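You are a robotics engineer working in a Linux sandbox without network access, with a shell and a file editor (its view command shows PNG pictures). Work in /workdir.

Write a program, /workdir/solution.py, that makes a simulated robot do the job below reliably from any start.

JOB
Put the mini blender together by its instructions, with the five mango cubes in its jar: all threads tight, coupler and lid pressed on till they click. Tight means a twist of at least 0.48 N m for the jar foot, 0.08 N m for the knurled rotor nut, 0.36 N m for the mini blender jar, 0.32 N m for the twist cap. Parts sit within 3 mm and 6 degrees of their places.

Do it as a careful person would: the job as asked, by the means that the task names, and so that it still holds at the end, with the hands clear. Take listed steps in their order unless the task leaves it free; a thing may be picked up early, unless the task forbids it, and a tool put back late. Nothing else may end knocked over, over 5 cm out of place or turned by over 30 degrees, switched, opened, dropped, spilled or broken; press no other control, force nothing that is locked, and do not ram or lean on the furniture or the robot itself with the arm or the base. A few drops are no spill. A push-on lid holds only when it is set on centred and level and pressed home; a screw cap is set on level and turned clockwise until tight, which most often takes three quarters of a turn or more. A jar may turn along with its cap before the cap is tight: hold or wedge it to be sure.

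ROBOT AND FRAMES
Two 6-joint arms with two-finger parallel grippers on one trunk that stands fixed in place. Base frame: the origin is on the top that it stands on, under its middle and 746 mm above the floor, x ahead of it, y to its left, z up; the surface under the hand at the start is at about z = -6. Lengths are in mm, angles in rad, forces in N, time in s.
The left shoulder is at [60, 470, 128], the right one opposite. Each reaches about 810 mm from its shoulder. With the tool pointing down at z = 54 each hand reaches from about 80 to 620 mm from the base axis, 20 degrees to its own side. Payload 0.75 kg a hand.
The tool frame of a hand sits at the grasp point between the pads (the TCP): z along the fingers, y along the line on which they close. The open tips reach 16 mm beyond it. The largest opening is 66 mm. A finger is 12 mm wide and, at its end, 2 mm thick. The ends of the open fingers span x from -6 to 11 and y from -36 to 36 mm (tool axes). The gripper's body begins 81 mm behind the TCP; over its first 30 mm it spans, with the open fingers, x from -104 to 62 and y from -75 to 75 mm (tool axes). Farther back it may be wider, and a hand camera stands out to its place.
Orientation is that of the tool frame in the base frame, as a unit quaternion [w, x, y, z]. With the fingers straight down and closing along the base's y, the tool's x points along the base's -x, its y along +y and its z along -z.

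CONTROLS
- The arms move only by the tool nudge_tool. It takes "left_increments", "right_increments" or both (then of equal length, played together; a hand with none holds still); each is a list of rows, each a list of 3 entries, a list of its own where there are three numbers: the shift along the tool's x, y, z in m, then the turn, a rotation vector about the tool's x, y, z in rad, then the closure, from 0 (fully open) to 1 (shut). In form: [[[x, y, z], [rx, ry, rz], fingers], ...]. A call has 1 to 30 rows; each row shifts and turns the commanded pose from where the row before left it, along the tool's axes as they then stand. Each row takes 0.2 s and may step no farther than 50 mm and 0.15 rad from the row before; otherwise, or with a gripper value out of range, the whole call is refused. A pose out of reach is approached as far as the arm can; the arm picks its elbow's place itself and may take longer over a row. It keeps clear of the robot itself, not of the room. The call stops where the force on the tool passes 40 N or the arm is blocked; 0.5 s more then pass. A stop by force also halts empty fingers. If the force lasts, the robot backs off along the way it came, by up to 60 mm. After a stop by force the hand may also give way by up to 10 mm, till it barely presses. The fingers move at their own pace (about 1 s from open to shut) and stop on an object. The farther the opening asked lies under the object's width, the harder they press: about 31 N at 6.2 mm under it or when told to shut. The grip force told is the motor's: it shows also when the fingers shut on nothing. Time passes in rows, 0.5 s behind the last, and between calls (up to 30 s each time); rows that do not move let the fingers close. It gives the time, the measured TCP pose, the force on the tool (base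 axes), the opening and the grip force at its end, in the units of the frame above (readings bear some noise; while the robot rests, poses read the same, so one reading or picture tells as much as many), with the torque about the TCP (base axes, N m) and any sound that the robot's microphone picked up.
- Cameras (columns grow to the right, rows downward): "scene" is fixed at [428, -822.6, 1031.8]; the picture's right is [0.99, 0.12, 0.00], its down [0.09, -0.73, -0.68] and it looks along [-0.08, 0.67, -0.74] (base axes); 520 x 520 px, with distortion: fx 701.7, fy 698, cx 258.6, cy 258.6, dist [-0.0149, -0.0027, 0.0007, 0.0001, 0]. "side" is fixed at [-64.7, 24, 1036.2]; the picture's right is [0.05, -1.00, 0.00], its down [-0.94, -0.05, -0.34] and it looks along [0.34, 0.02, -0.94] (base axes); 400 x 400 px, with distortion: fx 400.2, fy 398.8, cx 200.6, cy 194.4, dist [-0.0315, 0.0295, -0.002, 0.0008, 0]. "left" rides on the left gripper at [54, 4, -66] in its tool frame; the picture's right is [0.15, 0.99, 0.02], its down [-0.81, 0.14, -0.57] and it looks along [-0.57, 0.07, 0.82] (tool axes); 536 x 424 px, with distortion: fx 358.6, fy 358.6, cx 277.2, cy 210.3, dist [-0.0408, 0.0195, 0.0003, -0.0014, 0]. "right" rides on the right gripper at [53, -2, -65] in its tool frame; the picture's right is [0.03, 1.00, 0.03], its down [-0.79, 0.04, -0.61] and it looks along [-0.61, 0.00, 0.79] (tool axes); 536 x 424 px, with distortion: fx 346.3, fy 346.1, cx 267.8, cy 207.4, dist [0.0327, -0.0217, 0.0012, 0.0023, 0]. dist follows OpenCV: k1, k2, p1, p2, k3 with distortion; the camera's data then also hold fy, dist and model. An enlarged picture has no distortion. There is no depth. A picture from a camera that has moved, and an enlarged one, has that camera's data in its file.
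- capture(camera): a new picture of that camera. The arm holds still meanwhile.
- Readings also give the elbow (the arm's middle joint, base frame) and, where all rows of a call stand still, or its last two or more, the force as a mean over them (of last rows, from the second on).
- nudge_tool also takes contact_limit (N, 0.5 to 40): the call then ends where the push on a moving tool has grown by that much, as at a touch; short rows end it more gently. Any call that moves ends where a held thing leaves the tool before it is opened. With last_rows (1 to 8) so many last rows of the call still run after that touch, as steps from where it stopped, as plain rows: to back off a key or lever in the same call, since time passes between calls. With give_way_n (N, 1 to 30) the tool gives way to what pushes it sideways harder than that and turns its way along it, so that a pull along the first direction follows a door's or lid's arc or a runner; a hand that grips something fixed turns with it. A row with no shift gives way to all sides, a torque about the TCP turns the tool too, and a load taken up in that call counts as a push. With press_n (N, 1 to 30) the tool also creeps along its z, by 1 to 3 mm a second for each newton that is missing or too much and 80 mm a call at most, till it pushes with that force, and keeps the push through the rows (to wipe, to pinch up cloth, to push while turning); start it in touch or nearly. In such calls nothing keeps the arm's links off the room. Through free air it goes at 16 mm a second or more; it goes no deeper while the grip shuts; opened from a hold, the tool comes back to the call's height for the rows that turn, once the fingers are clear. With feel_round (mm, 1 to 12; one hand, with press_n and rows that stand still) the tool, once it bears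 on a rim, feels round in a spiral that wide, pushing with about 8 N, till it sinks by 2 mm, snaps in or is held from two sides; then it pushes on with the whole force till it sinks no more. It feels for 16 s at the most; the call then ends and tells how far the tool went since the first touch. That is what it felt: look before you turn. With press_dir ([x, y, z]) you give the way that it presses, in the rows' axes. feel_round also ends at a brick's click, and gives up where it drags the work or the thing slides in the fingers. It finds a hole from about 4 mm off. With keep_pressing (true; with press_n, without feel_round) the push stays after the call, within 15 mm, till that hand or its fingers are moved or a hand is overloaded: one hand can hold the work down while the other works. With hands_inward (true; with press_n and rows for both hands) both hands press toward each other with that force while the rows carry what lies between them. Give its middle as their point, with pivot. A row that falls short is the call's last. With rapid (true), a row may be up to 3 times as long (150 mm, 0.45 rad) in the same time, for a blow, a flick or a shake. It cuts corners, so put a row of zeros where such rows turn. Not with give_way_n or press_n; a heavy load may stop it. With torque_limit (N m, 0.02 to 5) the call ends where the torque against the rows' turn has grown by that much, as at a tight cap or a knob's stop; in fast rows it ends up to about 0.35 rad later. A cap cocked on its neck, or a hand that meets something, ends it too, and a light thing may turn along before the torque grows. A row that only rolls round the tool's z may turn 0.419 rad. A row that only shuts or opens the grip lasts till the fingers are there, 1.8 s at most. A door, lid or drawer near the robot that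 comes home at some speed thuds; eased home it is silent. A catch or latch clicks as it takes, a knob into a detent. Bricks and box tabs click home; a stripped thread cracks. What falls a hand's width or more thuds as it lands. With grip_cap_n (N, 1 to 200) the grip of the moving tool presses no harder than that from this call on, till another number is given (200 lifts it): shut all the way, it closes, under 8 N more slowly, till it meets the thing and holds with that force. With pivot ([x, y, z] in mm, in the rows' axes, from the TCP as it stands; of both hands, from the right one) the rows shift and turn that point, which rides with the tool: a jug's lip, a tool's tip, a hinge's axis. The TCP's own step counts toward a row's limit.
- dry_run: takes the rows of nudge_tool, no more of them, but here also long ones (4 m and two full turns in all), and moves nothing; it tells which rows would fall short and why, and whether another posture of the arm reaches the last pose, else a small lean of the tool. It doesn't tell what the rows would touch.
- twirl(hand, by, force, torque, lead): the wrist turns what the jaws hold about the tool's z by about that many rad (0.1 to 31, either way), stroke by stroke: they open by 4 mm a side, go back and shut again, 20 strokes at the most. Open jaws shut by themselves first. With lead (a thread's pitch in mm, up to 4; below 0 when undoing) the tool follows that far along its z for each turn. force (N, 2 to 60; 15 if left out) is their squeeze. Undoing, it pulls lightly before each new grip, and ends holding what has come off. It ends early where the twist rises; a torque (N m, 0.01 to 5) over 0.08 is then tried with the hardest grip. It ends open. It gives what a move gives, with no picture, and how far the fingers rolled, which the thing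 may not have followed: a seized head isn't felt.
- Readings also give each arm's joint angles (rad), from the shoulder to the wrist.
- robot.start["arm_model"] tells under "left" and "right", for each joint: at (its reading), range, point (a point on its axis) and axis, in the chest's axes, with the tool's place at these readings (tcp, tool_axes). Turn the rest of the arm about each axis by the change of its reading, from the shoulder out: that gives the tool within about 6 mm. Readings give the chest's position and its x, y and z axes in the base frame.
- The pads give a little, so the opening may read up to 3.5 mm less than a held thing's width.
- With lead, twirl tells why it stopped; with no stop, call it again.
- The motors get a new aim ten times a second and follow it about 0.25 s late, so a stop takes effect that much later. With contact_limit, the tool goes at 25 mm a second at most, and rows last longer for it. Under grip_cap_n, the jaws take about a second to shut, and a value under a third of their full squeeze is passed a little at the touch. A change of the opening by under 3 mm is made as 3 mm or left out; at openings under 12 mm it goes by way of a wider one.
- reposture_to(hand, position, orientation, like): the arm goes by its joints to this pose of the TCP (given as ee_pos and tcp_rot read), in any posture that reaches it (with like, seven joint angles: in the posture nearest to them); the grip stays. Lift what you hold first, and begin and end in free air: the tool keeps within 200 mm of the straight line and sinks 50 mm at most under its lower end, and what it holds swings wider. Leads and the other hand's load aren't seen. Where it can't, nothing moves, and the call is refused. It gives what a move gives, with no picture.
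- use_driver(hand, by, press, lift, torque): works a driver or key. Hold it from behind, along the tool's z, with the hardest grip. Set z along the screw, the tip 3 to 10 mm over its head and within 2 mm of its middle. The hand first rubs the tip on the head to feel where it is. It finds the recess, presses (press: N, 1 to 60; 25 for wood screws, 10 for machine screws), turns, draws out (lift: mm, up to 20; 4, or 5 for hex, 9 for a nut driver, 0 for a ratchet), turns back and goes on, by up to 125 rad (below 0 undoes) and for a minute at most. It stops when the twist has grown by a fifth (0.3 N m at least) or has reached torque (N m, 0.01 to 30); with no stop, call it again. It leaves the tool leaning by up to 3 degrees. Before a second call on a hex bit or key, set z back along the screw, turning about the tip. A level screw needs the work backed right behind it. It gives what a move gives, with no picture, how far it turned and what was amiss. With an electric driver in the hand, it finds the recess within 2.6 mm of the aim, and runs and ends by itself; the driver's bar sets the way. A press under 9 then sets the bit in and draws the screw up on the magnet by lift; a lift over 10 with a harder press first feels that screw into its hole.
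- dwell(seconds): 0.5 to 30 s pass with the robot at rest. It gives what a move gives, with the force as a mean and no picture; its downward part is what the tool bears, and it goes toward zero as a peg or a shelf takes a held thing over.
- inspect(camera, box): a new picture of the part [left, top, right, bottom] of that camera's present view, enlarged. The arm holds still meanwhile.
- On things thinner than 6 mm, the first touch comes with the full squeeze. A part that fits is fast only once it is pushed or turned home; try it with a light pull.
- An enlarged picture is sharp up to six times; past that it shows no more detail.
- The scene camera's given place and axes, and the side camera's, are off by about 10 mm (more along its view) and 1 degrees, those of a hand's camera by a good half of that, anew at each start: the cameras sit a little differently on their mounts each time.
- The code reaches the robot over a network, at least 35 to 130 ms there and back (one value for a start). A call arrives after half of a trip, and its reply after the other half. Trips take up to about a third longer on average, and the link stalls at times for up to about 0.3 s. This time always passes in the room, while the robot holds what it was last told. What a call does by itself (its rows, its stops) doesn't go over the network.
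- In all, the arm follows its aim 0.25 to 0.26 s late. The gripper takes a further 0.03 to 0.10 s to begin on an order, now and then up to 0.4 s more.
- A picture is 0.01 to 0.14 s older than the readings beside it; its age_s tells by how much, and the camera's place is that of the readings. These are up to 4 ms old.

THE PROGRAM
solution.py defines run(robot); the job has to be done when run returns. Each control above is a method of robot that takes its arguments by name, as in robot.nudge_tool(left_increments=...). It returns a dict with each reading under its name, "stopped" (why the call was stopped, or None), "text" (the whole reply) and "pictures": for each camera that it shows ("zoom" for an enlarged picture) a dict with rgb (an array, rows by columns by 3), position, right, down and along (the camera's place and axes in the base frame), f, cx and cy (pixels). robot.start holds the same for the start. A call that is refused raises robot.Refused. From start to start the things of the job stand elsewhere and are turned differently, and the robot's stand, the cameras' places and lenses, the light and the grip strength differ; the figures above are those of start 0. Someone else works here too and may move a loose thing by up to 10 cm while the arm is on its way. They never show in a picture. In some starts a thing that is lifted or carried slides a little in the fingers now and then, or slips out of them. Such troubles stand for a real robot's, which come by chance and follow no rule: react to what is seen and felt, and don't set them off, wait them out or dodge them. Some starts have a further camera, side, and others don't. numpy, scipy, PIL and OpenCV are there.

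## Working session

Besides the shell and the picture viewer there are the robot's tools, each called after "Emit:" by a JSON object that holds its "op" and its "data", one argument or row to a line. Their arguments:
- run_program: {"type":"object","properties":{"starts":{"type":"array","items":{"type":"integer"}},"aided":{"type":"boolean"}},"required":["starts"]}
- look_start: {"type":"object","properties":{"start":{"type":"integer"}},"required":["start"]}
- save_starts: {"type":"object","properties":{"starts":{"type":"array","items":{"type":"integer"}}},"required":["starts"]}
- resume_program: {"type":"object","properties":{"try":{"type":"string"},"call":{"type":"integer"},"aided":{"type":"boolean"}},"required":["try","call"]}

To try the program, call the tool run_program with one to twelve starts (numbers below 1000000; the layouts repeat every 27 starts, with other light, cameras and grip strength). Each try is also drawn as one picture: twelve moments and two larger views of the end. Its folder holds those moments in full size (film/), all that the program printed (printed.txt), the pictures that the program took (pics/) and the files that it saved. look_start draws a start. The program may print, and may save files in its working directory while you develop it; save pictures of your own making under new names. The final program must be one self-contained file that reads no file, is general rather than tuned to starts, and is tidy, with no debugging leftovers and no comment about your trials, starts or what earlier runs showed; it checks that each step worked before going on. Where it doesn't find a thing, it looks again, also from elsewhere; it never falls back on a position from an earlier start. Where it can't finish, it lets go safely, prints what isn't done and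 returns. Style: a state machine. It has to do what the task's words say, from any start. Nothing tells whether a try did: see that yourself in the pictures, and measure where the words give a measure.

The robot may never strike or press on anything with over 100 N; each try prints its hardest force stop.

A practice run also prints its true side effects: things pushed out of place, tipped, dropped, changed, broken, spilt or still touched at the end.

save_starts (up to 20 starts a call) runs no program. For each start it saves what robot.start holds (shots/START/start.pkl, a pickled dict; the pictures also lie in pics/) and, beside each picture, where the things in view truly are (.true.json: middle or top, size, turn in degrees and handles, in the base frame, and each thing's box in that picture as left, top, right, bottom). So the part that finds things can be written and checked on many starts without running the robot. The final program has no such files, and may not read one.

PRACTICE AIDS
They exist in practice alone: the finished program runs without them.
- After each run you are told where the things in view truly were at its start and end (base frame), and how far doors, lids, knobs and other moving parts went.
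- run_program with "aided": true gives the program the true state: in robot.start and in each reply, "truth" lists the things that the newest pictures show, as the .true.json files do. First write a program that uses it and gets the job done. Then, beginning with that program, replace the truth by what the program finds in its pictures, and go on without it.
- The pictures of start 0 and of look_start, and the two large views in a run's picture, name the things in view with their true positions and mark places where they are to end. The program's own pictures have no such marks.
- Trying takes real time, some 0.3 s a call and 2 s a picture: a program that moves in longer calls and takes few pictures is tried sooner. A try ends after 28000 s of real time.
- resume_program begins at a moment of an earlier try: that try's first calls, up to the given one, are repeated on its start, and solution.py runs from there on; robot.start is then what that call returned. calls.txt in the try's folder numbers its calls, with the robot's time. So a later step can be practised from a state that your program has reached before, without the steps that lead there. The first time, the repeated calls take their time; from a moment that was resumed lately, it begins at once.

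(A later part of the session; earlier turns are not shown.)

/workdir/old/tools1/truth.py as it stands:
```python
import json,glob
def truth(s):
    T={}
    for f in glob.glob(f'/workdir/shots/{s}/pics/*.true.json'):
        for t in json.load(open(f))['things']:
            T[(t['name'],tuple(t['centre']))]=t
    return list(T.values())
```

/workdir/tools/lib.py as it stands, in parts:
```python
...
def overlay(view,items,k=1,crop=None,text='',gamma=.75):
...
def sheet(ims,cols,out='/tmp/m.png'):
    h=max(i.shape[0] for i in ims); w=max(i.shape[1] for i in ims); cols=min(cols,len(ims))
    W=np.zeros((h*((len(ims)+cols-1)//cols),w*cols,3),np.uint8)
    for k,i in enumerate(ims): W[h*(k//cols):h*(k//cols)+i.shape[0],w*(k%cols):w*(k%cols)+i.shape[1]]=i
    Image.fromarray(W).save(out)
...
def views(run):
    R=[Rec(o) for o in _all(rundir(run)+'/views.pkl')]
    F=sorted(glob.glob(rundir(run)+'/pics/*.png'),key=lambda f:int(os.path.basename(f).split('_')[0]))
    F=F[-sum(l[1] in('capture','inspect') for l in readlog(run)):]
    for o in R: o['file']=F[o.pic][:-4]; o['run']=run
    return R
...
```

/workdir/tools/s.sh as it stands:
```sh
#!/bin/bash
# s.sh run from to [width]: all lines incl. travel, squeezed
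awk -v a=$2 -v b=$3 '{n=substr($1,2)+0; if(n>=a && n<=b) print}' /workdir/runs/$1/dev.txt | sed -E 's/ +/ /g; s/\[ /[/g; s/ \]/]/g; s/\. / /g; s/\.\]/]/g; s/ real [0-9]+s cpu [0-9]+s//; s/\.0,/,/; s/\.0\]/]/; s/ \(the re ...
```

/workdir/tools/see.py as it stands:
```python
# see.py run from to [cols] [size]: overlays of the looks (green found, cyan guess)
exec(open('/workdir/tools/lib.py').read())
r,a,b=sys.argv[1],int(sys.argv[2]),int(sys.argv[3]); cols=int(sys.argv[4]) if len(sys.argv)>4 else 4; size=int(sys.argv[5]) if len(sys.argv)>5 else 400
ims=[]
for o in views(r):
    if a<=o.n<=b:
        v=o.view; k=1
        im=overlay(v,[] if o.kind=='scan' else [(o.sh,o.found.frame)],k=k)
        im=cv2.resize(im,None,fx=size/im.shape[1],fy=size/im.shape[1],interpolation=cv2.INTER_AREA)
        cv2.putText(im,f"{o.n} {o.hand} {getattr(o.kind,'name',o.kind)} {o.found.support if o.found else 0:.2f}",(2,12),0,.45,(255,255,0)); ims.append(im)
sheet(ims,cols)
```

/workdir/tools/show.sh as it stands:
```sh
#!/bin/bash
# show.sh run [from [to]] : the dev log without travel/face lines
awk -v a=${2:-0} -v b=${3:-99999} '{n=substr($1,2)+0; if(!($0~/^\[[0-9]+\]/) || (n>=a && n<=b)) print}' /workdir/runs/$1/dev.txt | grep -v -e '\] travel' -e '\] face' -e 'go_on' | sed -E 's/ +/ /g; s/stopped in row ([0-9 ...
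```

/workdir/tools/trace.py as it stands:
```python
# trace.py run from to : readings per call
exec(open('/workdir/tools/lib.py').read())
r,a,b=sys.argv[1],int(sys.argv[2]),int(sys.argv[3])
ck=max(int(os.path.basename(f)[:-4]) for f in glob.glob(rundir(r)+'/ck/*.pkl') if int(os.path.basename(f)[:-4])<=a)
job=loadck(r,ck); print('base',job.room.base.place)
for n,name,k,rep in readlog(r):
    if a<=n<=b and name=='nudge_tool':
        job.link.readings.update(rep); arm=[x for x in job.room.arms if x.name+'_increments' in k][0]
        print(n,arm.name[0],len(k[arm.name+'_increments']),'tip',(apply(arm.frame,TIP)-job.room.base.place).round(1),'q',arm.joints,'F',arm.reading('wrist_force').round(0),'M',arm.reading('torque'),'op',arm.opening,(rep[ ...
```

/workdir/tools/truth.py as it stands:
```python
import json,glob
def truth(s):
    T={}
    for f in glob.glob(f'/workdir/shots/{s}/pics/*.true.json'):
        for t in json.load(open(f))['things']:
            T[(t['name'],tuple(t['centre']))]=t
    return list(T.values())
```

```bash
cd /workdir && tools/s.sh 051_start2 135 160; echo; tools/s.sh 051_start8 598 606 | head -12; echo; tools/s.sh 051_start23 590 612; python3 tools/trace.py 051_start23 585 612 | cut -c1-200
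```

```text
[135] seat at [380.3 35 -0.7] off [-2.7 -1 0.3] 0.85
[135] travel left [432.92 192.16 75.59] level 0 spare 4 7
[137] take jar foot at [441.1 194 4.9] off [-2.9 -0 2.1] 0.78
[144] gripped 61.9 58.2 [-0.7 0.8 -2.5] [-0.8 0.9 -2.4]
[145] == jar foot:place sim 250s
[145] travel left [388.94 40.99 144.34] level 200 spare 4 19
[147] unseen left jar foot 0.45
[148] unseen left stack 0.0
[149] unseen right jar foot 0.46
[150] measure jar foot rel [-2.5 -1.9 32] tilt [-0.1 -0.3] | moved [0 0 -0] own -- -- other -- [-0 -0 0.3](0.82) TRUE [7 4 13.5] yaw -100 tilt 27 base yaw -122 tilt 0 [383, 36]
[150] !! jar foot, place: it is not seen over its seat
[150] == jar foot:recover sim 254s
[152] face right [380.45 35.19 94.36] 320 [0.5 0] [-0 0 0 0.15]
[152] travel right [242.17 -129.35 286.44] level 0 spare 18 1
[154] seat at [380.5 35.1 -0.4] off [-2.5 -0.9 0.6] 0.81
[154] == jar foot:place sim 261s
[154] travel left [389.14 41.07 144.59] level 0 spare 4 3
[156] unseen left jar foot 0.48
[157] unseen left stack 0.0
[158] unseen right jar foot 0.47
[159] measure jar foot rel [0.4 0.9 29.4] tilt [-0.2 0.2] | moved [-0 -0 -0] own -- -- other -- [-0 -0 0.3](0.82) TRUE [9 7 13.5] yaw -101 tilt 23 base yaw -122 tilt 0 [383, 36]
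[159] !! jar foot, place: it is not seen over its seat
[159] == jar foot:recover sim 263s

[599] tight [(0.1, 274), (0.32, 274), (0.54, 274)] 52.1 TRUE [-0.6 -0.5 -0.5] yaw 113 tilt 0 base yaw 60 tilt 0 [273, -49]
[599] == jar:check sim 1075s
[606] measure jar rel [-0.3 0.2 0] tilt [0 -0.1] | moved [0.3 0.3 -0.3] own [-0.1 0.1 0.2](0.71) [0.2 0 -0.6](0.50) other [-0.9 -0.4 0.3](0.59) [-1 -1 0.1](0.57) TRUE [0.4 -0.5 -0.5] yaw 113 tilt 0 base yaw 60 tilt 0 [27
[606] == jar:go_on sim 1081s
[606] == mango cube:find sim 1081s
[606] face right [-19.35 -269.5 22.82] 170.8 [0.05 -1] [-0.2 0 0 0]
[606] travel right [-44.71 -271.9 99.97] level 400 spare -31 30
[606] !! mango cube, find: there is no clear way
[606] == mango cube:recover sim 1081s
[606] == mango cube:find sim 1081s
[606] face right [-19.35 -269.5 22.82] 170.8 [0.05 -1] [-0.2 0 0 0]
[606] travel right [-44.71 -271.9 99.97] level 400 spare -31 30

[590] measure sealing ring rel [1.2 -0.1 16] tilt [-0.5 0.4] | moved [0.2 0.6 -0.1] own [-0.1 -0 0.1](0.91) [-0.2 -0 0.2](0.82) other [2.2 1.5 -1.2](0.85) [1.9 1.1 -0.9](0.69) TRUE [1 0 15.6] yaw -119 tilt 1 base yaw -25
[590] == sealing ring:lay sim 1016s
[590] == sealing ring:check sim 1016s
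[596] unseen right sealing ring 0.5
[597] unseen right stack 0.44
[597] measure sealing ring rel [2.1 1.1 -9.5] tilt [2.4 0.9] | moved [-2 8.8 -2.9] own [-0 0 -0.2](0.74) [-0.4 -0.2 1.6](0.58) other -- -- TRUE [2 -1 13.6] yaw -119 tilt 0 base yaw -25 tilt 0 [366, 30]
[597] == sealing ring:go_on sim 1023s
[597] == jar:find sim 1023s
[597] face right [409.1 -191.51 105.1] 240.0 [0.05 -1] [-0 0 0 0]
[597] travel right [365.92 -174.54 246.06] level 0 spare 41 12
[599] face right [408.78 -192.32 106.92] 240.0 [0.05 1] [-0 0 0 0]
[599] travel right [399.44 -239.85 247.19] level 0 spare 44 24
[601] located jar at [409 -192.4 2.5] off [2.1 1.5 -0.2]
[601] == jar:pick sim 1039s
[601] plan jar right lean -0.4 merit -0.2
[601] face left [370.93 32.99 130.52] 320 [0.5 0] [0.1 0 0.3 0]
[601] travel left [207.19 147.82 241.24] level 0 spare 1 13
[602] !! jar, pick: stopped in row 4 (left hand): the force on the tool passed its limit at 40 N
[602] == jar:recover sim 1044s
[602] == jar:find sim 1044s
[602] face right [409.01 -192.41 106.53] 240.0 [0.05 -1] [-0 0 0 0]
[602] travel right [365.86 -175.38 247.48] level 0 spare 40 24
[604] face right [408.86 -192.4 107.12] 240.0 [0.05 1] [-0 0 0 0]
[604] travel right [399.5 -239.92 247.39] level 0 spare 39 24
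[606] located jar at [408.9 -192.4 2.9] off [1.9 1.5 0.2]
[606] == jar:pick sim 1058s
[606] plan jar right lean -0.4 merit -0.2
[606] face left [370.93 32.99 130.52] 320 [0.5 0] [0.1 0 0.3 0]
[606] travel left [207.19 147.82 241.24] level 0 spare 4 12
[607] !! jar, pick: stopped in row 7 (left hand): the force on the tool passed its limit at 40 N
[607] == jar:recover sim 1062s
[607] == jar:find sim 1062s
[607] face right [408.85 -192.43 106.93] 240.0 [0.05 -1] [-0 0 0 0]
[607] travel right [365.7 -175.4 247.89] level 0 spare 67 24
[609] face right [409.28 -192.19 107.18] 240.0 [0.05 1] [-0 0 0 0]
[609] travel right [399.92 -239.71 247.45] level 0 spare 61 25
[611] located jar at [409.1 -192.3 3] off [2.1 1.7 0.3]
[611] == jar:pick sim 1077s
[611] plan jar right lean -0.4 merit -0.2
[611] face left [370.93 32.99 130.52] 320 [0.5 0] [0.1 0 0.3 0]
[611] travel left [207.19 147.82 241.24] level 0 spare 4 10
[612] !! jar, pick: stopped in row 6 (left hand): the force on the tool passed its limit at 40 N
[612] == jar:recover sim 1081s
[612] == jar:find sim 1081s
[612] face right [409.08 -192.27 107.01] 240.0 [0.05 -1] [-0 0 0 0]
[612] travel right [365.93 -175.24 247.97] level 0 spare 81 24
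base [375.59  26.23  -0.21]
586 l 3 tip [-28.2  16.9 121.2] q [-0.97 -0.82  0.87 -0.03  1.48 -1.95] F [ 3. -4.  4.] M [-0.01  0.05  0.02] op 5.5 
591 l 4 tip [-27.6  16.1 119.2] q [-0.97 -0.82  0.88 -0.03  1.47 -1.94] F [  8. -10.   9.] M [0.19 0.16 0.02] op 5.5 
592 l 5 tip [-26.5  14.3 119.5] q [-0.97 -0.82  0.88 -0.03  1.46 -1.94] F [ 7. -9.  4.] M [ 0.    0.03 -0.05] op 14.2 
593 l 6 tip [-32.   20.7 134.5] q [-0.97 -0.83  0.83 -0.03  1.55 -1.95] F [ -7.  10. -19.] M [0.02 0.18 0.02] op 14.4 
598 r 25 tip [  -9.  -200.4  245.3] q [ 0.74 -1.17  0.99  0.02  1.71  1.06] F [-7. -6. -6.] M [ 0.1  -0.25 -0.01] op 66.0 
600 r 25 tip [  24.  -265.4  248. ] q [ 0.58 -1.22  1.06  0.03  1.7  -1.09] F [5. 3. 1.] M [ 0.05 -0.27 -0.04] op 66.0 
602 l 27 tip [-38.5  23.6 121.1] q [-0.99 -0.85  0.92 -0.    1.49 -1.88] F [-6. 11. -6.] M [-0.32  0.44  0.  ] op 14.4 nd): the force on the tool passed i
603 r 25 tip [  -8.1 -200.4  242.9] q [ 0.74 -1.15  0.98  0.02  1.72  1.06] F [-8. -7. -5.] M [0.1  0.   0.05] op 66.0 
605 r 25 tip [  24.3 -266.5  245.5] q [ 0.58 -1.22  1.07  0.03  1.69 -1.09] F [10.  8.  5.] M [-0.2   0.16 -0.05] op 66.0 
607 l 25 tip [-65.4  36.6 123.3] q [-1.06 -0.98  1.13  0.08  1.37 -1.67] F [-7. 12. -3.] M [ 0.18  0.72 -0.14] op 14.4 nd): the force on the tool passed i
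608 r 25 tip [  -8.3 -200.6  241.1] q [ 0.75 -1.15  0.99  0.01  1.71  1.07] F [-7. -7. -5.] M [0.12 0.01 0.03] op 66.0 
610 r 26 tip [  25.4 -265.5  245.6] q [ 0.58 -1.21  1.06  0.03  1.7  -1.09] F [9. 6. 4.] M [-0.13  0.09 -0.01] op 66.0 
612 l 21 tip [-83.8  46.5 124.5] q [-1.11 -1.07  1.27  0.14  1.28 -1.54] F [-4.  9. -4.] M [ 0.22  0.61 -0.17] op 14.4 nd): the force on the tool passed i
```

```bash
cd /workdir && python3 tools/see.py 051_start2 145 153 4 330
```

```text
(no output)
```

View /tmp/m.png

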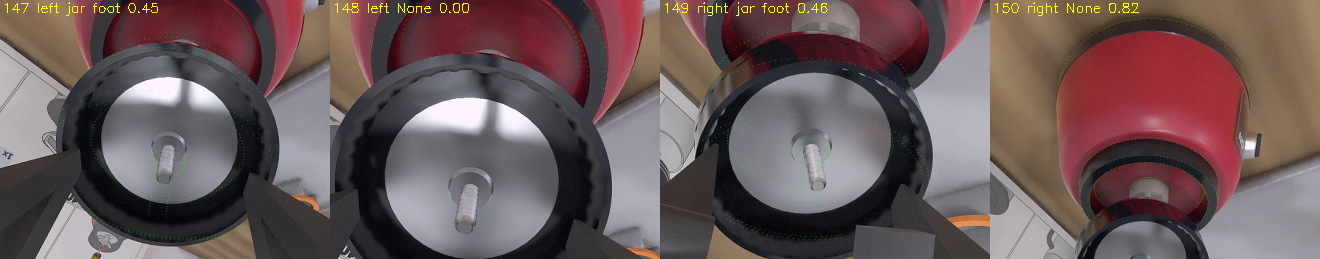

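```bash
cd /workdir && tools/show.sh 051_start5 825 866 | cut -c1-230; echo;  tools/show.sh 051_start11 940 1030 | grep -v -e unseen -e hint | cut -c1-230 | head -30; echo; tools/show.sh 051_start17 745 801 | cut -c1-230
```

```text
[828] gripped 54.2 54.2 [-0.4 -1.6 -1.1] [-0.5 -2.3 -0.4]
[829] == lid:place sim 1501s
[836] measure lid rel [-0 -0.5 31.2] tilt [0.3 -0.1] | moved [0.1 0.4 -0.3] own [0 -0.1 -0](0.95) [-0.1 -0.2 -1](0.67) other [0.2 2.3 0.8](0.89) [1.2 1.4 -0](0.64) TRUE [1 -1 30.8] yaw 170 tilt 0 base yaw -41 tilt 0 [345, 67]
[842] measure lid rel [-0.5 -0.5 13] tilt [-0.1 0.1] | moved [-0.1 -0.3 0.1] own [-0 -0.1 0](0.96) [-0.2 -0.3 -0.7](0.70) other [0.1 2.1 0.9](0.89) [1.5 1.1 -0.3](0.66) TRUE [0 -1 12.3] yaw 170 tilt 0 base yaw -41 tilt 0 [345, 67]
[843] lower 6.5 reached 4.8 [-0.4 -0.6] TRUE [1 0 4.3]
[844] lower 1.5 reached 2.6 [0 -0.7] TRUE [1 0 2.3]
[845] lower -3.5 reached 2.9 [0.6 -0.2] TRUE [0 0 1.8]
[849] measure lid rel [-0.2 0.5 2.4] tilt [-0.4 -0.5] | moved [-0 -0 -0.3] own [-0.1 -0.1 -0](0.95) [0.1 0.4 -0.8](0.63) other [0.1 1.3 0.8](0.92) [1.1 0.3 -0.3](0.77) TRUE [0 -1 1.8] yaw 170 tilt 1 base yaw -41 tilt 0 [345, 67]
[849] == lid:press sim 1529s
[850] press 12 [5.8 11.5 13.4] [-0.68 -0.3 1.9]
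[851] press 20 [3.7 7.8 20.3] [-1.6 -1.58 1.9]
[852] >> nudge_tool {'heard': 'snap'}
[852] press 26 snap [6.5 10.9 28.3] [-2.22 -2.56 1.06]
[852] == lid:check sim 1536s
[859] measure lid rel [5.4 -3.6 -4.7] tilt [-0.1 0.2] | moved [1.8 2.9 -1.6] own [0.1 -0.5 1.2](0.96) [-2.4 5.5 -11.6](0.43) other [0.6 1.6 2.2](0.90) [7.2 -4 -4.1](0.68) TRUE [0 0 0.8] yaw 171 tilt 0 base yaw -41 tilt 0 [345, 67]
[859] !! lid, check: it does not sit right
[859] == lid:recover sim 1541s
[859] == lid:review sim 1541s
[863] seat at [340.6 74.9 -0.1] off [-4.4 7.9 6.1] 0.39

[943] measure lid rel [-1.1 -2.4 28.3] tilt [0 0.1] | moved [-0.4 1 -0.9] own [-0 -0.1 0.5](0.97) [0.7 1 -4.3](0.56) other [-1.1 -1.3 0.8](0.86) [-1.8 -0.7 2.2](0.58) TRUE [-1 -2 26] yaw 52 tilt 0 base yaw -140 tilt 0 [355, 8]
[952] measure lid rel [0.2 -0.3 11.3] tilt [-0.2 -0.2] | moved [0.1 -0 -0.3] own [0.1 -0 0.2](0.97) [0.2 0.3 -0.4](0.63) other [-1 -1.2 0.2](0.85) [-1.1 -1.1 0.6](0.58) TRUE [0 0 10] yaw 52 tilt 0 base yaw -140 tilt 0 [355, 8]
[953] lower 6.5 reached 5.0 [0.7 0] TRUE [-1 1 5]
[954] lower 1.5 reached 1.2 [0.4 0.3] TRUE [-1 0 1]
[955] lower -3.5 reached 1.2 [0.5 0.3] TRUE [-1 0 1]
[959] measure lid rel [-0.5 -0.1 1.7] tilt [-0.3 -0.4] | moved [-0 0.1 1] own [0 0.1 0](0.97) [0.3 0.3 -0.8](0.61) other [-1 -1.6 -0](0.93) [-1.2 -1.4 -0.2](0.66) TRUE [-1 0 1] yaw 52 tilt 0 base yaw -140 tilt 0 [355, 8]
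[959] == lid:press sim 1768s
[960] press 12 [11 10.8 16.6] [-0.89 -0.79 1.56]
[961] press 20 [8.8 10.2 23.1] [-2.33 -1.95 1.54]
[962] >> nudge_tool {'heard': 'snap'}
[962] press 26 snap [10.8 14.2 32] [-1.8 -1.38 0.76]
[962] == lid:check sim 1775s
[969] measure lid rel [2 -5.2 -5.1] tilt [-0.1 0] | moved [1.9 1.5 -0.8] own [-0.1 -0.3 0.6](0.98) [0.8 6.6 -13](0.59) other [-1.2 -1.9 0.5](0.91) [-0.2 -5.8 -1.6](0.63) TRUE [0 0 0] yaw 52 tilt 0 base yaw -140 tilt 0 [355, 8]
[969] !! lid, check: it does not sit right
[969] == lid:recover sim 1780s
[969] == lid:review sim 1780s
[977] seat at [352.6 9.4 -19.7] off [-2.4 1.4 -19] 0.4
[981] located lid at [352.7 6.4 225.2] off [-2.3 -1.6 0.2]
[981] == lid:regrip sim 1806s
[983] measure lid rel [-7.3 1.7 11.9] tilt [-0.3 0] | moved [-0.3 0.3 -2.9] own -- -- other [0.5 -0.3 2.9](0.86) [-1.6 0.8 9.8](0.51) TRUE [0 0 0] yaw 52 tilt 0 base yaw -140 tilt 0 [355, 8]
[983] plan turn lid left lean 0.4 grip 53 merit 0.9707963267948965
[986] take lid at [353.6 6.5 224.4] off [-1.4 -1.5 -0.6] 0.85
[993] gripped 50.8 51.2 [0.3 0.2 -0.1] [-0.4 -0.2 -1.1]
[993] == lid:press sim 1825s
[993] == lid:check sim 1825s
[1000] measure lid rel [-3 -2.8 11.1] tilt [-0.2 -0] | moved [-0.2 0.2 0.3] own [-0.2 0.1 0.5](0.87) -- other [0.2 0.6 0.8](0.91) [-1.6 -1.3 3.1](0.46) TRUE [0 0 0] yaw 52 tilt 0 base yaw -140 tilt 0 [355, 8]
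[1000] !! lid, check: it does not sit right
[1000] == lid:recover sim 1830s
[1000] == lid:review sim 1830s
[1003] seat at [353.2 7.4 -12.1] off [-1.8 -0.6 -11.4] 0.37

[746] unseen right stack 0.0
[748] measure lid rel [-1.9 1.2 14.4] tilt [0.1 0.1] | moved [-0.3 -0.2 -0] own [0.1 0.2 -0.2](0.94) -- other [-0.9 -0.8 -0.4](0.85) [1.2 -2 -2.5](0.56) TRUE [0 -1 10.5] yaw 18 tilt 0 base yaw 66 tilt 0 [348, 79]
[761] unseen right stack 0.0
[763] measure lid rel [1.8 -0.5 12.6] tilt [-0.1 0.1] | moved [-0 -0.1 -0.1] own [0.2 0.2 -0.1](0.96) -- other [-1 -0.9 -0.2](0.85) [-1 -1 -0.1](0.55) TRUE [4 -2 9] yaw 18 tilt 0 base yaw 66 tilt 0 [348, 79]
[771] unseen right stack 0.0
[773] measure lid rel [0.1 -0.5 12.8] tilt [0.3 0.2] | moved [-0.1 -0.1 -0.1] own [0.1 0.2 -0.1](0.97) -- other [-0.9 -1 -0.2](0.85) [-1.2 -0.9 0.1](0.53) TRUE [2 -2 9.5] yaw 18 tilt 1 base yaw 66 tilt 0 [348, 79]
[774] lower 6.5 reached 12.7 [-0.8 1.3] TRUE [3 -3 9]
[775] lower 1.5 reached 12.4 [-0.8 1.2] TRUE [3 -3 9]
[777] unseen right stack 0.0
[779] measure lid rel [1.2 -1.1 11.9] tilt [-0.4 0.2] | moved [-0.2 -0.3 -0.1] own [0.1 0.2 -0.1](0.96) -- other [-1 -0.8 -0](0.88) [-1.1 -0.8 0.1](0.55) TRUE [3 -3 9] yaw 18 tilt 0 base yaw 66 tilt 0 [348, 79]
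[779] !! lid, place: it does not go in
[779] == lid:recover sim 1440s
[783] seat at [347.4 78.1 -10.7] off [-0.6 -0.9 -2.4] 0.47
[783] == lid:place sim 1447s
[786] unseen right stack 0.0
[788] measure lid rel [0.8 0.1 24.1] tilt [0.2 0.7] | moved [0.1 0 0.1] own [0.2 0.2 -0.1](0.92) -- other [-1 -0.8 -0](0.89) [-0.8 -1 -0.1](0.56) TRUE [2 -1 20.5] yaw 18 tilt 1 base yaw 66 tilt 0 [348, 79]
[792] unseen right stack 0.0
[794] measure lid rel [-0.3 -0.6 12.5] tilt [0.1 0] | moved [0.1 -0.1 -0.1] own [0.2 0.2 -0.1](0.93) -- other [-1 -0.9 -0.2](0.87) [-1 -0.9 -0](0.53) TRUE [1 -2 9.5] yaw 18 tilt 0 base yaw 66 tilt 0 [348, 79]
[795] lower 6.5 reached 7.6 [1.5 -0] TRUE [0 -1 4.5]
[796] lower 1.5 reached 6.6 [2.1 -0.1] TRUE [-1 -1 3.5]
[797] lower -3.5 reached 3.7 [2 -0.1] TRUE [0 -1 0.5]
[799] unseen right stack 0.0
[801] measure lid rel [-6.3 2.2 5.6] tilt [-0.4 -0.7] | moved [-0.2 0.2 0.1] own [0 0.3 -0.2](0.95) -- other [-0.8 -0.8 -0.1](0.91) [3.5 -3 -4.7](0.46) TRUE [0 -1 0.5] yaw 19 tilt 1 base yaw 66 tilt 0 [348, 79]
[801] !! lid, place: it does not go in
[801] == lid:recover sim 1461s
```

```bash
cd /workdir && python3 - <<'E'
exec(open('/workdir/tools/lib.py').read())
ims=[]
for r,ns in (('051_start17',(761,763,783,801)),('051_start5',(857,859,863)),('051_start11',(941,943,967,969,977))):
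    for o in views(r):
        if o.n in ns and o.kind!='scan': ims.append(overlay(o.view,[(o.sh,o.found.frame)],1,330,f'{r[4:]} {o.n} {o.hand} {o.found.support:.2f}'))
sheet(ims,4)
E
```

```text
(no output)
```

View /tmp/m.png

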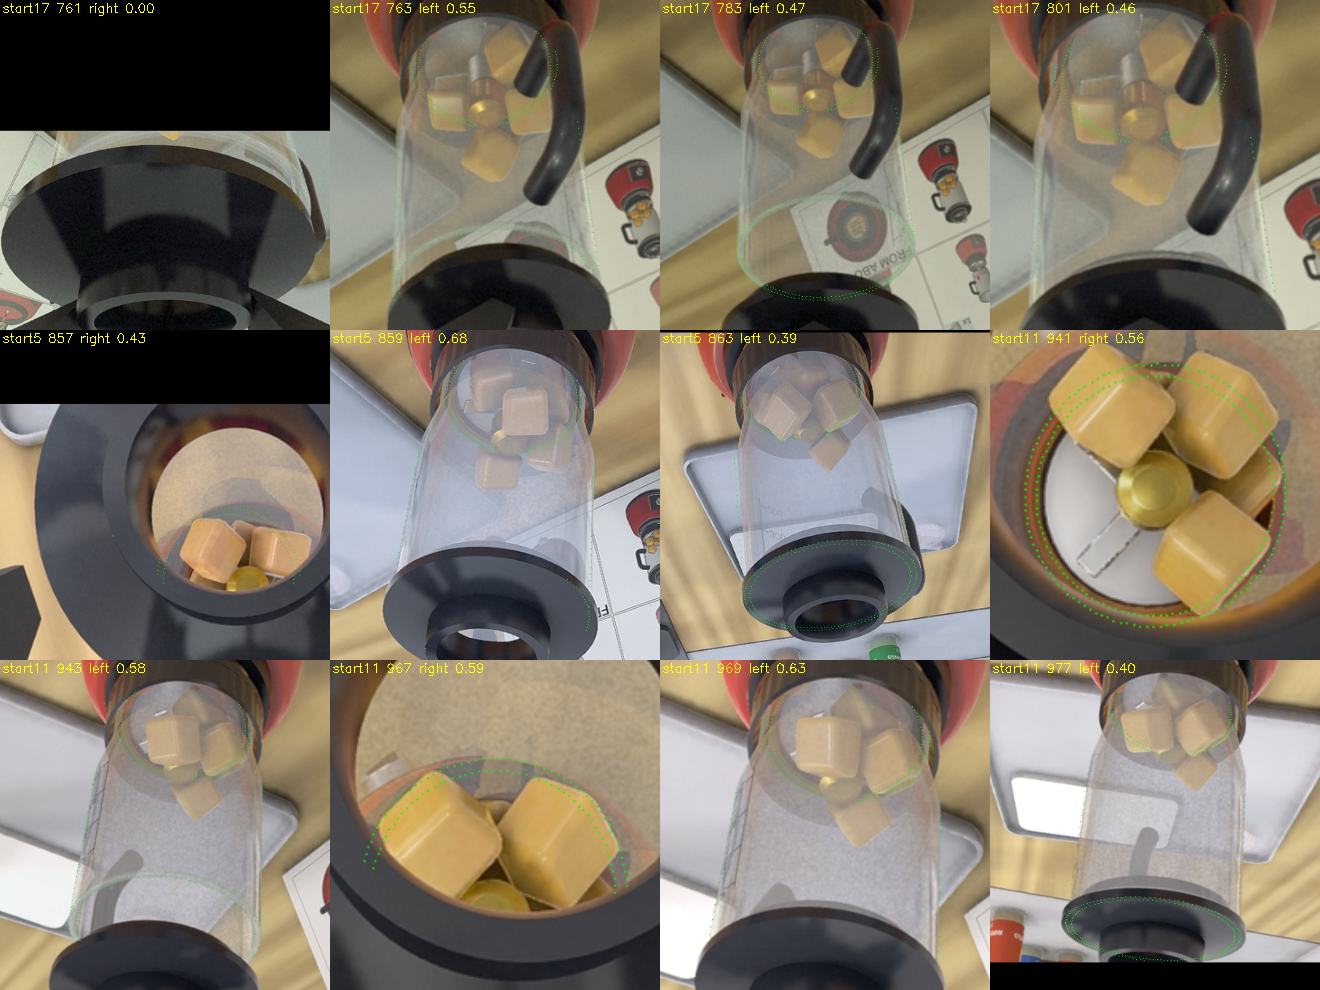

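```bash
cd /workdir && sed -n '60,353p' src/p10_vision.py
```

```text
    def sample(self, pixels, blur):
        """The colour channels at an array of pixels (rows by columns by 2)."""
        step = round(2 * np.log2(max(blur, 0.7)))
        if step not in self._blurred:
            self._blurred[step] = cv2.GaussianBlur(self.colours, (0, 0), 2 ** (step / 2))
        return cv2.remap(self._blurred[step], np.clip(pixels, -9, 9999).astype(np.float32), None,
                         cv2.INTER_LINEAR, borderMode=cv2.BORDER_REPLICATE)


class Block:
    """A convex body: the planes of its faces, and points spread over its skin."""

    def __init__(self, corners, margin=0.0):
        hull = ConvexHull(corners)
        self.faces = np.unique(hull.equations.round(6), axis=0) - [0, 0, 0, margin]
        pairs = {tuple(sorted((face[k], face[k - 1]))) for face in hull.simplices for k in range(3)}
        self.skin = np.vstack([np.linspace(start, end, int(np.linalg.norm(end - start) / 14) + 2)
                               for start, end in hull.points[sorted(pairs), :]])

    def hides(self, points, eye):
        outside = points @ self.faces[:, :3].T + self.faces[:, 3]
        rate = (eye - points) @ self.faces[:, :3].T + 1e-9
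        enter = np.where(rate < 0, -outside / rate, 0).max(1)
        leave = np.where(rate > 0, -outside / rate, 1).min(1)
        return np.maximum(enter, 0) < leave


def silhouette(corners, eye, count=64):
    """Points and tangents along the outline of a convex body."""
    ray = unit(eye - corners.mean(0))
    flat = (corners - eye) @ swing(UP, ray)
    flat = flat[:, :2] / -flat[:, 2:]
    order = ConvexHull(flat).vertices
    order = np.r_[order, order[0]]
    way = np.r_[0, np.linalg.norm(np.diff(flat[order], axis=0), axis=1).cumsum()]
    share, index = np.modf(np.interp((np.arange(count) + 0.5) / count * way[-1], way, np.arange(len(way))))
    start, end = corners[order[index.astype(int)]], corners[order[index.astype(int) + 1]]
    return start + share[:, None] * (end - start), unit(end - start)


class Shape(NamedTuple):
    """The edges of a part that stands on its origin, with z up.

    walls:    (r, z, r, z) stretches of its round section, which hide edges behind them
    rings:    (r, z, look) circles
    flanks:   (r, z, r, z, look) stretches of wall whose outline shows
    lines:    (start, end, look) straight edges; outside is to their right, seen from above
    rods:     (start, end, radius, look) round bars whose outline shows
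    lumps:    (corners, look) convex bodies whose outline shows
    period:   the turn after which it looks the same again, unless it is round
    enough:   the share of its edges that a picture has to bear out
    vague:    by how much its radius may seem larger or smaller
    faint:    the contrast at which an edge counts half
    """

    walls: tuple = ()
    rings: tuple = ()
    flanks: tuple = ()
    lines: tuple = ()
    rods: tuple = ()
    lumps: tuple = ()
    period: float = 0.0
    enough: float = 0.55
    vague: float = 0.12
    faint: float = 0.006
    scale: float = 1.0

    def sized(self, scale):
        return self._replace(scale=scale)

    def hides(self, points, eye):
        points, eye = points / self.scale, eye / self.scale
        hidden = np.zeros(len(points), bool)
        ray = unit(eye - points)
        for r0, z0, r1, z1 in self.walls:
            z1 += 1e-3 * (z1 == z0)
            slope = (r1 - r0) / (z1 - z0)
            radius, growth = r0 + slope * (points[:, 2] - z0), slope * ray[:, 2]
            a = (ray[:, :2] ** 2).sum(1) - growth ** 2 + 1e-12
            b = (points[:, :2] * ray[:, :2]).sum(1) - radius * growth
            square = b * b - a * ((points[:, :2] ** 2).sum(1) - radius ** 2)
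            for sign in (-1, 1):
                way = (-b + sign * np.sqrt(np.abs(square))) / a
                z = points[:, 2] + way * ray[:, 2]
                hidden |= (square > 0) & (way > 0.8) & ((z - z0) * (z - z1) <= 0)
        return hidden

    def edges(self, eye):
        """Points on the edges seen from the eye: positions, tangents, looks and edge numbers."""
        lines, near = list(self.lines), eye / self.scale
        pieces = [(*silhouette(corners, near), look) for corners, look in self.lumps]
        for r, z, look in self.rings:
            angle = np.linspace(0, 2 * np.pi, int(np.clip(20 * np.sqrt(r), 24, 130)), endpoint=False)
            cos, sin = np.cos(angle), np.sin(angle)
            pieces.append((np.c_[r * cos, r * sin, z + 0 * cos], np.c_[-sin, cos, 0 * cos], look))
        for r0, z0, r1, z1, look in self.flanks:
            ratio = (r0 + (r1 - r0) * (near[2] - z0) / (z1 - z0)) / (np.hypot(*near[:2]) + 1e-9)
            for side in (-1, 1) if abs(ratio) < 0.8 else ():
                out = heading(bearing(near) + side * np.arccos(ratio))
                lines.append((*[r0 * out + z0 * UP, r1 * out + z1 * UP][::side], look))
        for start, end, radius, look in self.rods:
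            out = radius * unit(np.cross(np.subtract(end, start), near - start))
            lines += [(start + out, end + out, look), (end - out, start - out, look)]
        for start, end, look in lines:
            run = np.subtract(end, start, dtype=float)
            count = int(np.clip(np.linalg.norm(run), 3, 24))
            along = (np.arange(count)[:, None] + 1) / (count + 1)
            pieces.append((start + along * run, np.tile(unit(run), (count, 1)), look))
        number = np.repeat(np.arange(len(pieces)), [len(piece[0]) for piece in pieces])
        points = np.vstack([piece[0] for piece in pieces]) * self.scale
        tangents = np.vstack([piece[1] for piece in pieces])
        looks = np.array([piece[2] for piece in pieces])[number]
        shown = ~self.hides(points, eye)
        return points[shown], tangents[shown], looks[shown], number[shown]

    @property
    def points(self):
        return self._replace(walls=()).edges(1e3 * UP)[0]

    @property
    def radius(self):
        return np.hypot(*self.points[:, :2].T).max()

    def turns(self, step):
        """Turns about z that try all the ways it can stand, moving its edges by about this step."""
        count = int(self.period * self.radius / step) + 1
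        return [spin(self.period * k / count) for k in range(count)]


class Trace:
    """The visible edges of a shape at a pose, as they fall in a view."""

    def __init__(self, view, shape, frame, most=2000):
        edges = shape.edges(apply(inverse(frame), view.eye))
        shown = view.sees(apply(frame, edges[0]))
        thinned = np.flatnonzero(shown)[::shown.sum() // most + 1]
        self.local, tangents, self.looks, self.number = (column[thinned] for column in edges)
        self.view, self.frame, self.share = view, frame, shown.mean()
        self.points = apply(frame, self.local)
        self.pixels = view.pixels(self.points)
        ahead = unit(view.pixels(apply(frame, self.local + 0.1 * tangents)) - self.pixels)
        self.normals = np.c_[-ahead[:, 1], ahead[:, 0]]

    def rates(self):
        """How far each edge point moves outward in the picture per unit of the shape's twist."""
        steps = [axis + 0 * self.local for axis in np.eye(3)] + [np.cross(axis, self.local) for axis in np.eye(3)]
        moved = self.view.pixels(apply(self.frame, self.local + 1e-3 * np.array(steps)))
        return 1e3 * ((moved - self.pixels) * self.normals).sum(2).T

    def contrast(self, change):
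        """The strength of colour changes (edge points by any by 3) as each edge expects them."""
        signed = np.einsum("nkc,nc->nk", change, self.looks)
        return np.where(self.looks.any(1)[:, None], signed, np.sqrt(np.einsum("nkc,nkc->nk", change, change)))

    def nearest_edges(self, reach, faint):
        """For each point the offset of the likeliest edge within reach (px), and its weight."""
        step = max(0.5, reach / 10)
        offsets = np.arange(-round(reach / step) - 2, round(reach / step) + 3) * step
        colours = self.view.sample(self.pixels[:, None] + offsets[:, None] * self.normals[:, None], step)
        change = np.gradient(colours, axis=1) / colours.mean(1, keepdims=True) @ OPPONENT * max(1, 1 / step)
        mixed = 2 * change
        for way in (-1, 1):
            joined = np.roll(self.number, way) == self.number
            mixed += np.where(joined[:, None, None], np.roll(change, way, 0), change)
        strength = self.contrast(mixed / 4)
        before, here, after = strength[:, :-2], strength[:, 1:-1], strength[:, 2:]
        merit = np.sqrt(np.maximum(here, 0)) * (here >= before) * (here >= after)
        merit *= np.exp(-(offsets[1:-1] / reach) ** 2)
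        best = np.arange(len(merit)), merit.argmax(1)
        bend = np.maximum(2 * here[best] - before[best] - after[best], 1e-9)
        fine = np.clip((after[best] - before[best]) / (2 * bend), -0.5, 0.5)
        weight = (merit[best] > 0) * here[best] ** 2 / (here[best] ** 2 + faint ** 2)
        return offsets[1:-1][best[1]] + fine * step, weight

    def agreement(self, shifts, blur, faint):
        """How well the edges match the picture (up to 1) with the shape moved by each shift."""
        pixels = self.view.pixels(self.points[:, None] + shifts)
        across = self.normals[:, None] * max(blur, 1.0)
        along = across[..., ::-1] * [1, -1]
        ratios = (self.view.sample(pixels + way, blur) / self.view.sample(pixels - way, blur) for way in (across, along))
        out, side = (self.contrast(np.log(ratio) @ OPPONENT) / 2 for ratio in ratios)
        match = (out * np.abs(out) - side ** 2 * ~self.looks.any(1)[:, None]) / (out ** 2 + side ** 2 + faint ** 2)
        return (match * self.view.holds(pixels)).mean(0)


class Estimate:
    """A pose, and the covariance of its shift and turn along the base's axes."""

    def __init__(self, frame, doubt, support=0.0):
        self.frame = frame
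        self.doubt = np.diag(np.square(doubt, dtype=float)) if np.ndim(doubt) == 1 else doubt
        self.support = support              # the share of edges that bear it out

    @property
    def place(self):
        return self.frame[:3, 3]

    def refined(self, other):
        """This estimate and another one together; the turn about z is the other's."""
        lean = swing(self.frame[:3, 2], other.frame[:3, 2])
        gain = self.doubt @ np.linalg.inv(self.doubt + other.doubt)
        step = gain @ np.r_[other.place - self.place, rotvec(lean)]
        frame = pose(rot(step[3:] * [1, 1, 0]) @ lean.T @ other.frame[:3, :3], self.place + step[:3])
        return Estimate(frame, self.doubt - gain @ self.doubt, max(self.support, other.support))


def fused(own, other, offset=1.2):
    """Two arms' estimates of the same things together; the other's may all be off by about this offset."""
    weights = [np.linalg.inv((mine.doubt + theirs.doubt)[:3, :3]) for mine, theirs in zip(own, other)]
    pull = sum(weight @ (mine.place - theirs.place) for weight, mine, theirs in zip(weights, own, other))
    across = shift(*np.linalg.solve(sum(weights) + np.eye(3) / offset ** 2, pull))
    return [mine.refined(Estimate(across @ theirs.frame, theirs.doubt, theirs.support))
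            for mine, theirs in zip(own, other)]


def rotated(doubt, axes):
    return block_diag(axes, axes) @ doubt @ block_diag(axes, axes).T


def fit(view, shape, guess, spread, reach=3.0, anchor=None):
    """Pull a shape onto the edges within reach (mm); spread is how far its twist may stray from the anchor.

    Returns its pose, the information matrix of that, the share of edges found, and the edges."""
    frame, anchor = guess, guess if anchor is None else anchor
    prior = np.diag(1 / np.square(spread))
    for remaining in (1, 0.8, 0.6, 0.4, 0.25, 0.15, 0, 0):
        trace = Trace(view, shape, frame)
        if len(trace.points) < 20 or trace.share < 0.2:
            return guess, np.zeros((6, 6)), 0.0, trace
        density = view.density(trace.points.mean(0))
        span = max(remaining * reach * density, 0.5 * density, 2.0)
        offset, weight = trace.nearest_edges(span, shape.faint)
        rates, strayed, step = trace.rates(), twist_of(inverse(anchor) @ frame), np.zeros(6)
        for width in (1.0, 0.6, 0.4, 0.3):
            agree = weight / (1 + ((offset - rates @ step) / (width * span)) ** 2) ** 2
            weighted = rates.T * agree / (0.5 * span) ** 2
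            step = np.linalg.solve(weighted @ rates + prior, weighted @ offset - prior @ strayed)
        frame = frame @ motion(step)
    return frame, weighted @ rates, np.mean(weight * (np.abs(offset - rates @ step) < 0.4 * span)), trace


def grid(radius, step):
    """Points of a square grid within a circle."""
    line = np.arange(-(radius // step), radius // step + 1) * step
    points = np.stack(np.meshgrid(line, line, [0]), -1).reshape(-1, 3)
    return points[np.linalg.norm(points, axis=1) <= radius]


def search(view, shape, guesses, shifts, step, faint=0.01, count=3):
    """The best few poses among the guesses moved by the shifts, with their scores."""
    found = []
    for guess in guesses:
        trace = Trace(view, shape, guess, 160)
        if len(trace.points) < 12:
            continue
        blur = 0.6 * step * view.density(trace.points.mean(0))
        likely = shifts
        if len(shifts) > 1000:
            likely = shifts[np.argsort(-Trace(view, shape, guess, 24).agreement(shifts, blur, faint))[:1000]]
        scores = trace.agreement(likely, blur, faint)
        found += [(scores[k], shift(*likely[k]) @ guess) for k in np.argsort(-scores)[:8 * count]]
    best = []
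    for score, frame in sorted(found, key=lambda item: -item[0]):
        if len(best) < count and all(np.linalg.norm((frame - other)[:3, 3]) > 2.5 * step for _, other in best):
            best.append((score, frame))
    return best


def match(view, shape, guess, radius, tilt=0.01, any_turn=False):
    """The best estimate for a shape within a radius (mm) and a tilt (rad) of a guess."""
    spread = [radius, radius, radius, tilt, tilt, 0.15 if shape.period else 1e-4]
    ray = unit(apply(guess, shape.points.mean(0)) - view.eye)
    starts = [guess @ turn for turn in shape.turns(max(3, radius / 4))] if any_turn else [guess]
    fits, span = [fit(view, shape, guess, spread, 1.5)], radius
    while span > 1.4:
        step = max(span / 10, 0.4)
        starts = [shift(*depth * span * ray) @ start for start in starts for depth in (-0.5, 0, 0.5)]
        for _, start in search(view, shape, starts, grid(span, step) @ swing(UP, ray).T, step, count=4):
            anchor = pose((upright(start) if any_turn else guess)[:3, :3], guess[:3, 3])
            fits += [fit(view, shape, start, spread, reach * step, anchor) for reach in (1.5, 4)]
        frame, information, support, trace = max(fits, key=lambda found: found[2])
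        starts, span = [frame], span / 4
    if not support:
        return Estimate(guess, spread)
    doubt = 4 * np.linalg.inv(information + np.diag(1 / np.square(spread)))
    lever, height = np.eye(6), trace.local[:, 2].mean()
    lever[0, 4], lever[1, 3] = -height, height
    doubt = rotated(doubt + lever @ np.diag([0.3, 0.3, 0.4, 0.004, 0.004, 0.01]) ** 2 @ lever.T, frame[:3, :3])
    misjudged_size = (frame[:3, 3] - view.eye) * shape.vague / np.median(np.hypot(*trace.local[:, :2].T))
    doubt[:3, :3] += np.outer(misjudged_size, misjudged_size)
    return Estimate(frame, doubt, support)
```

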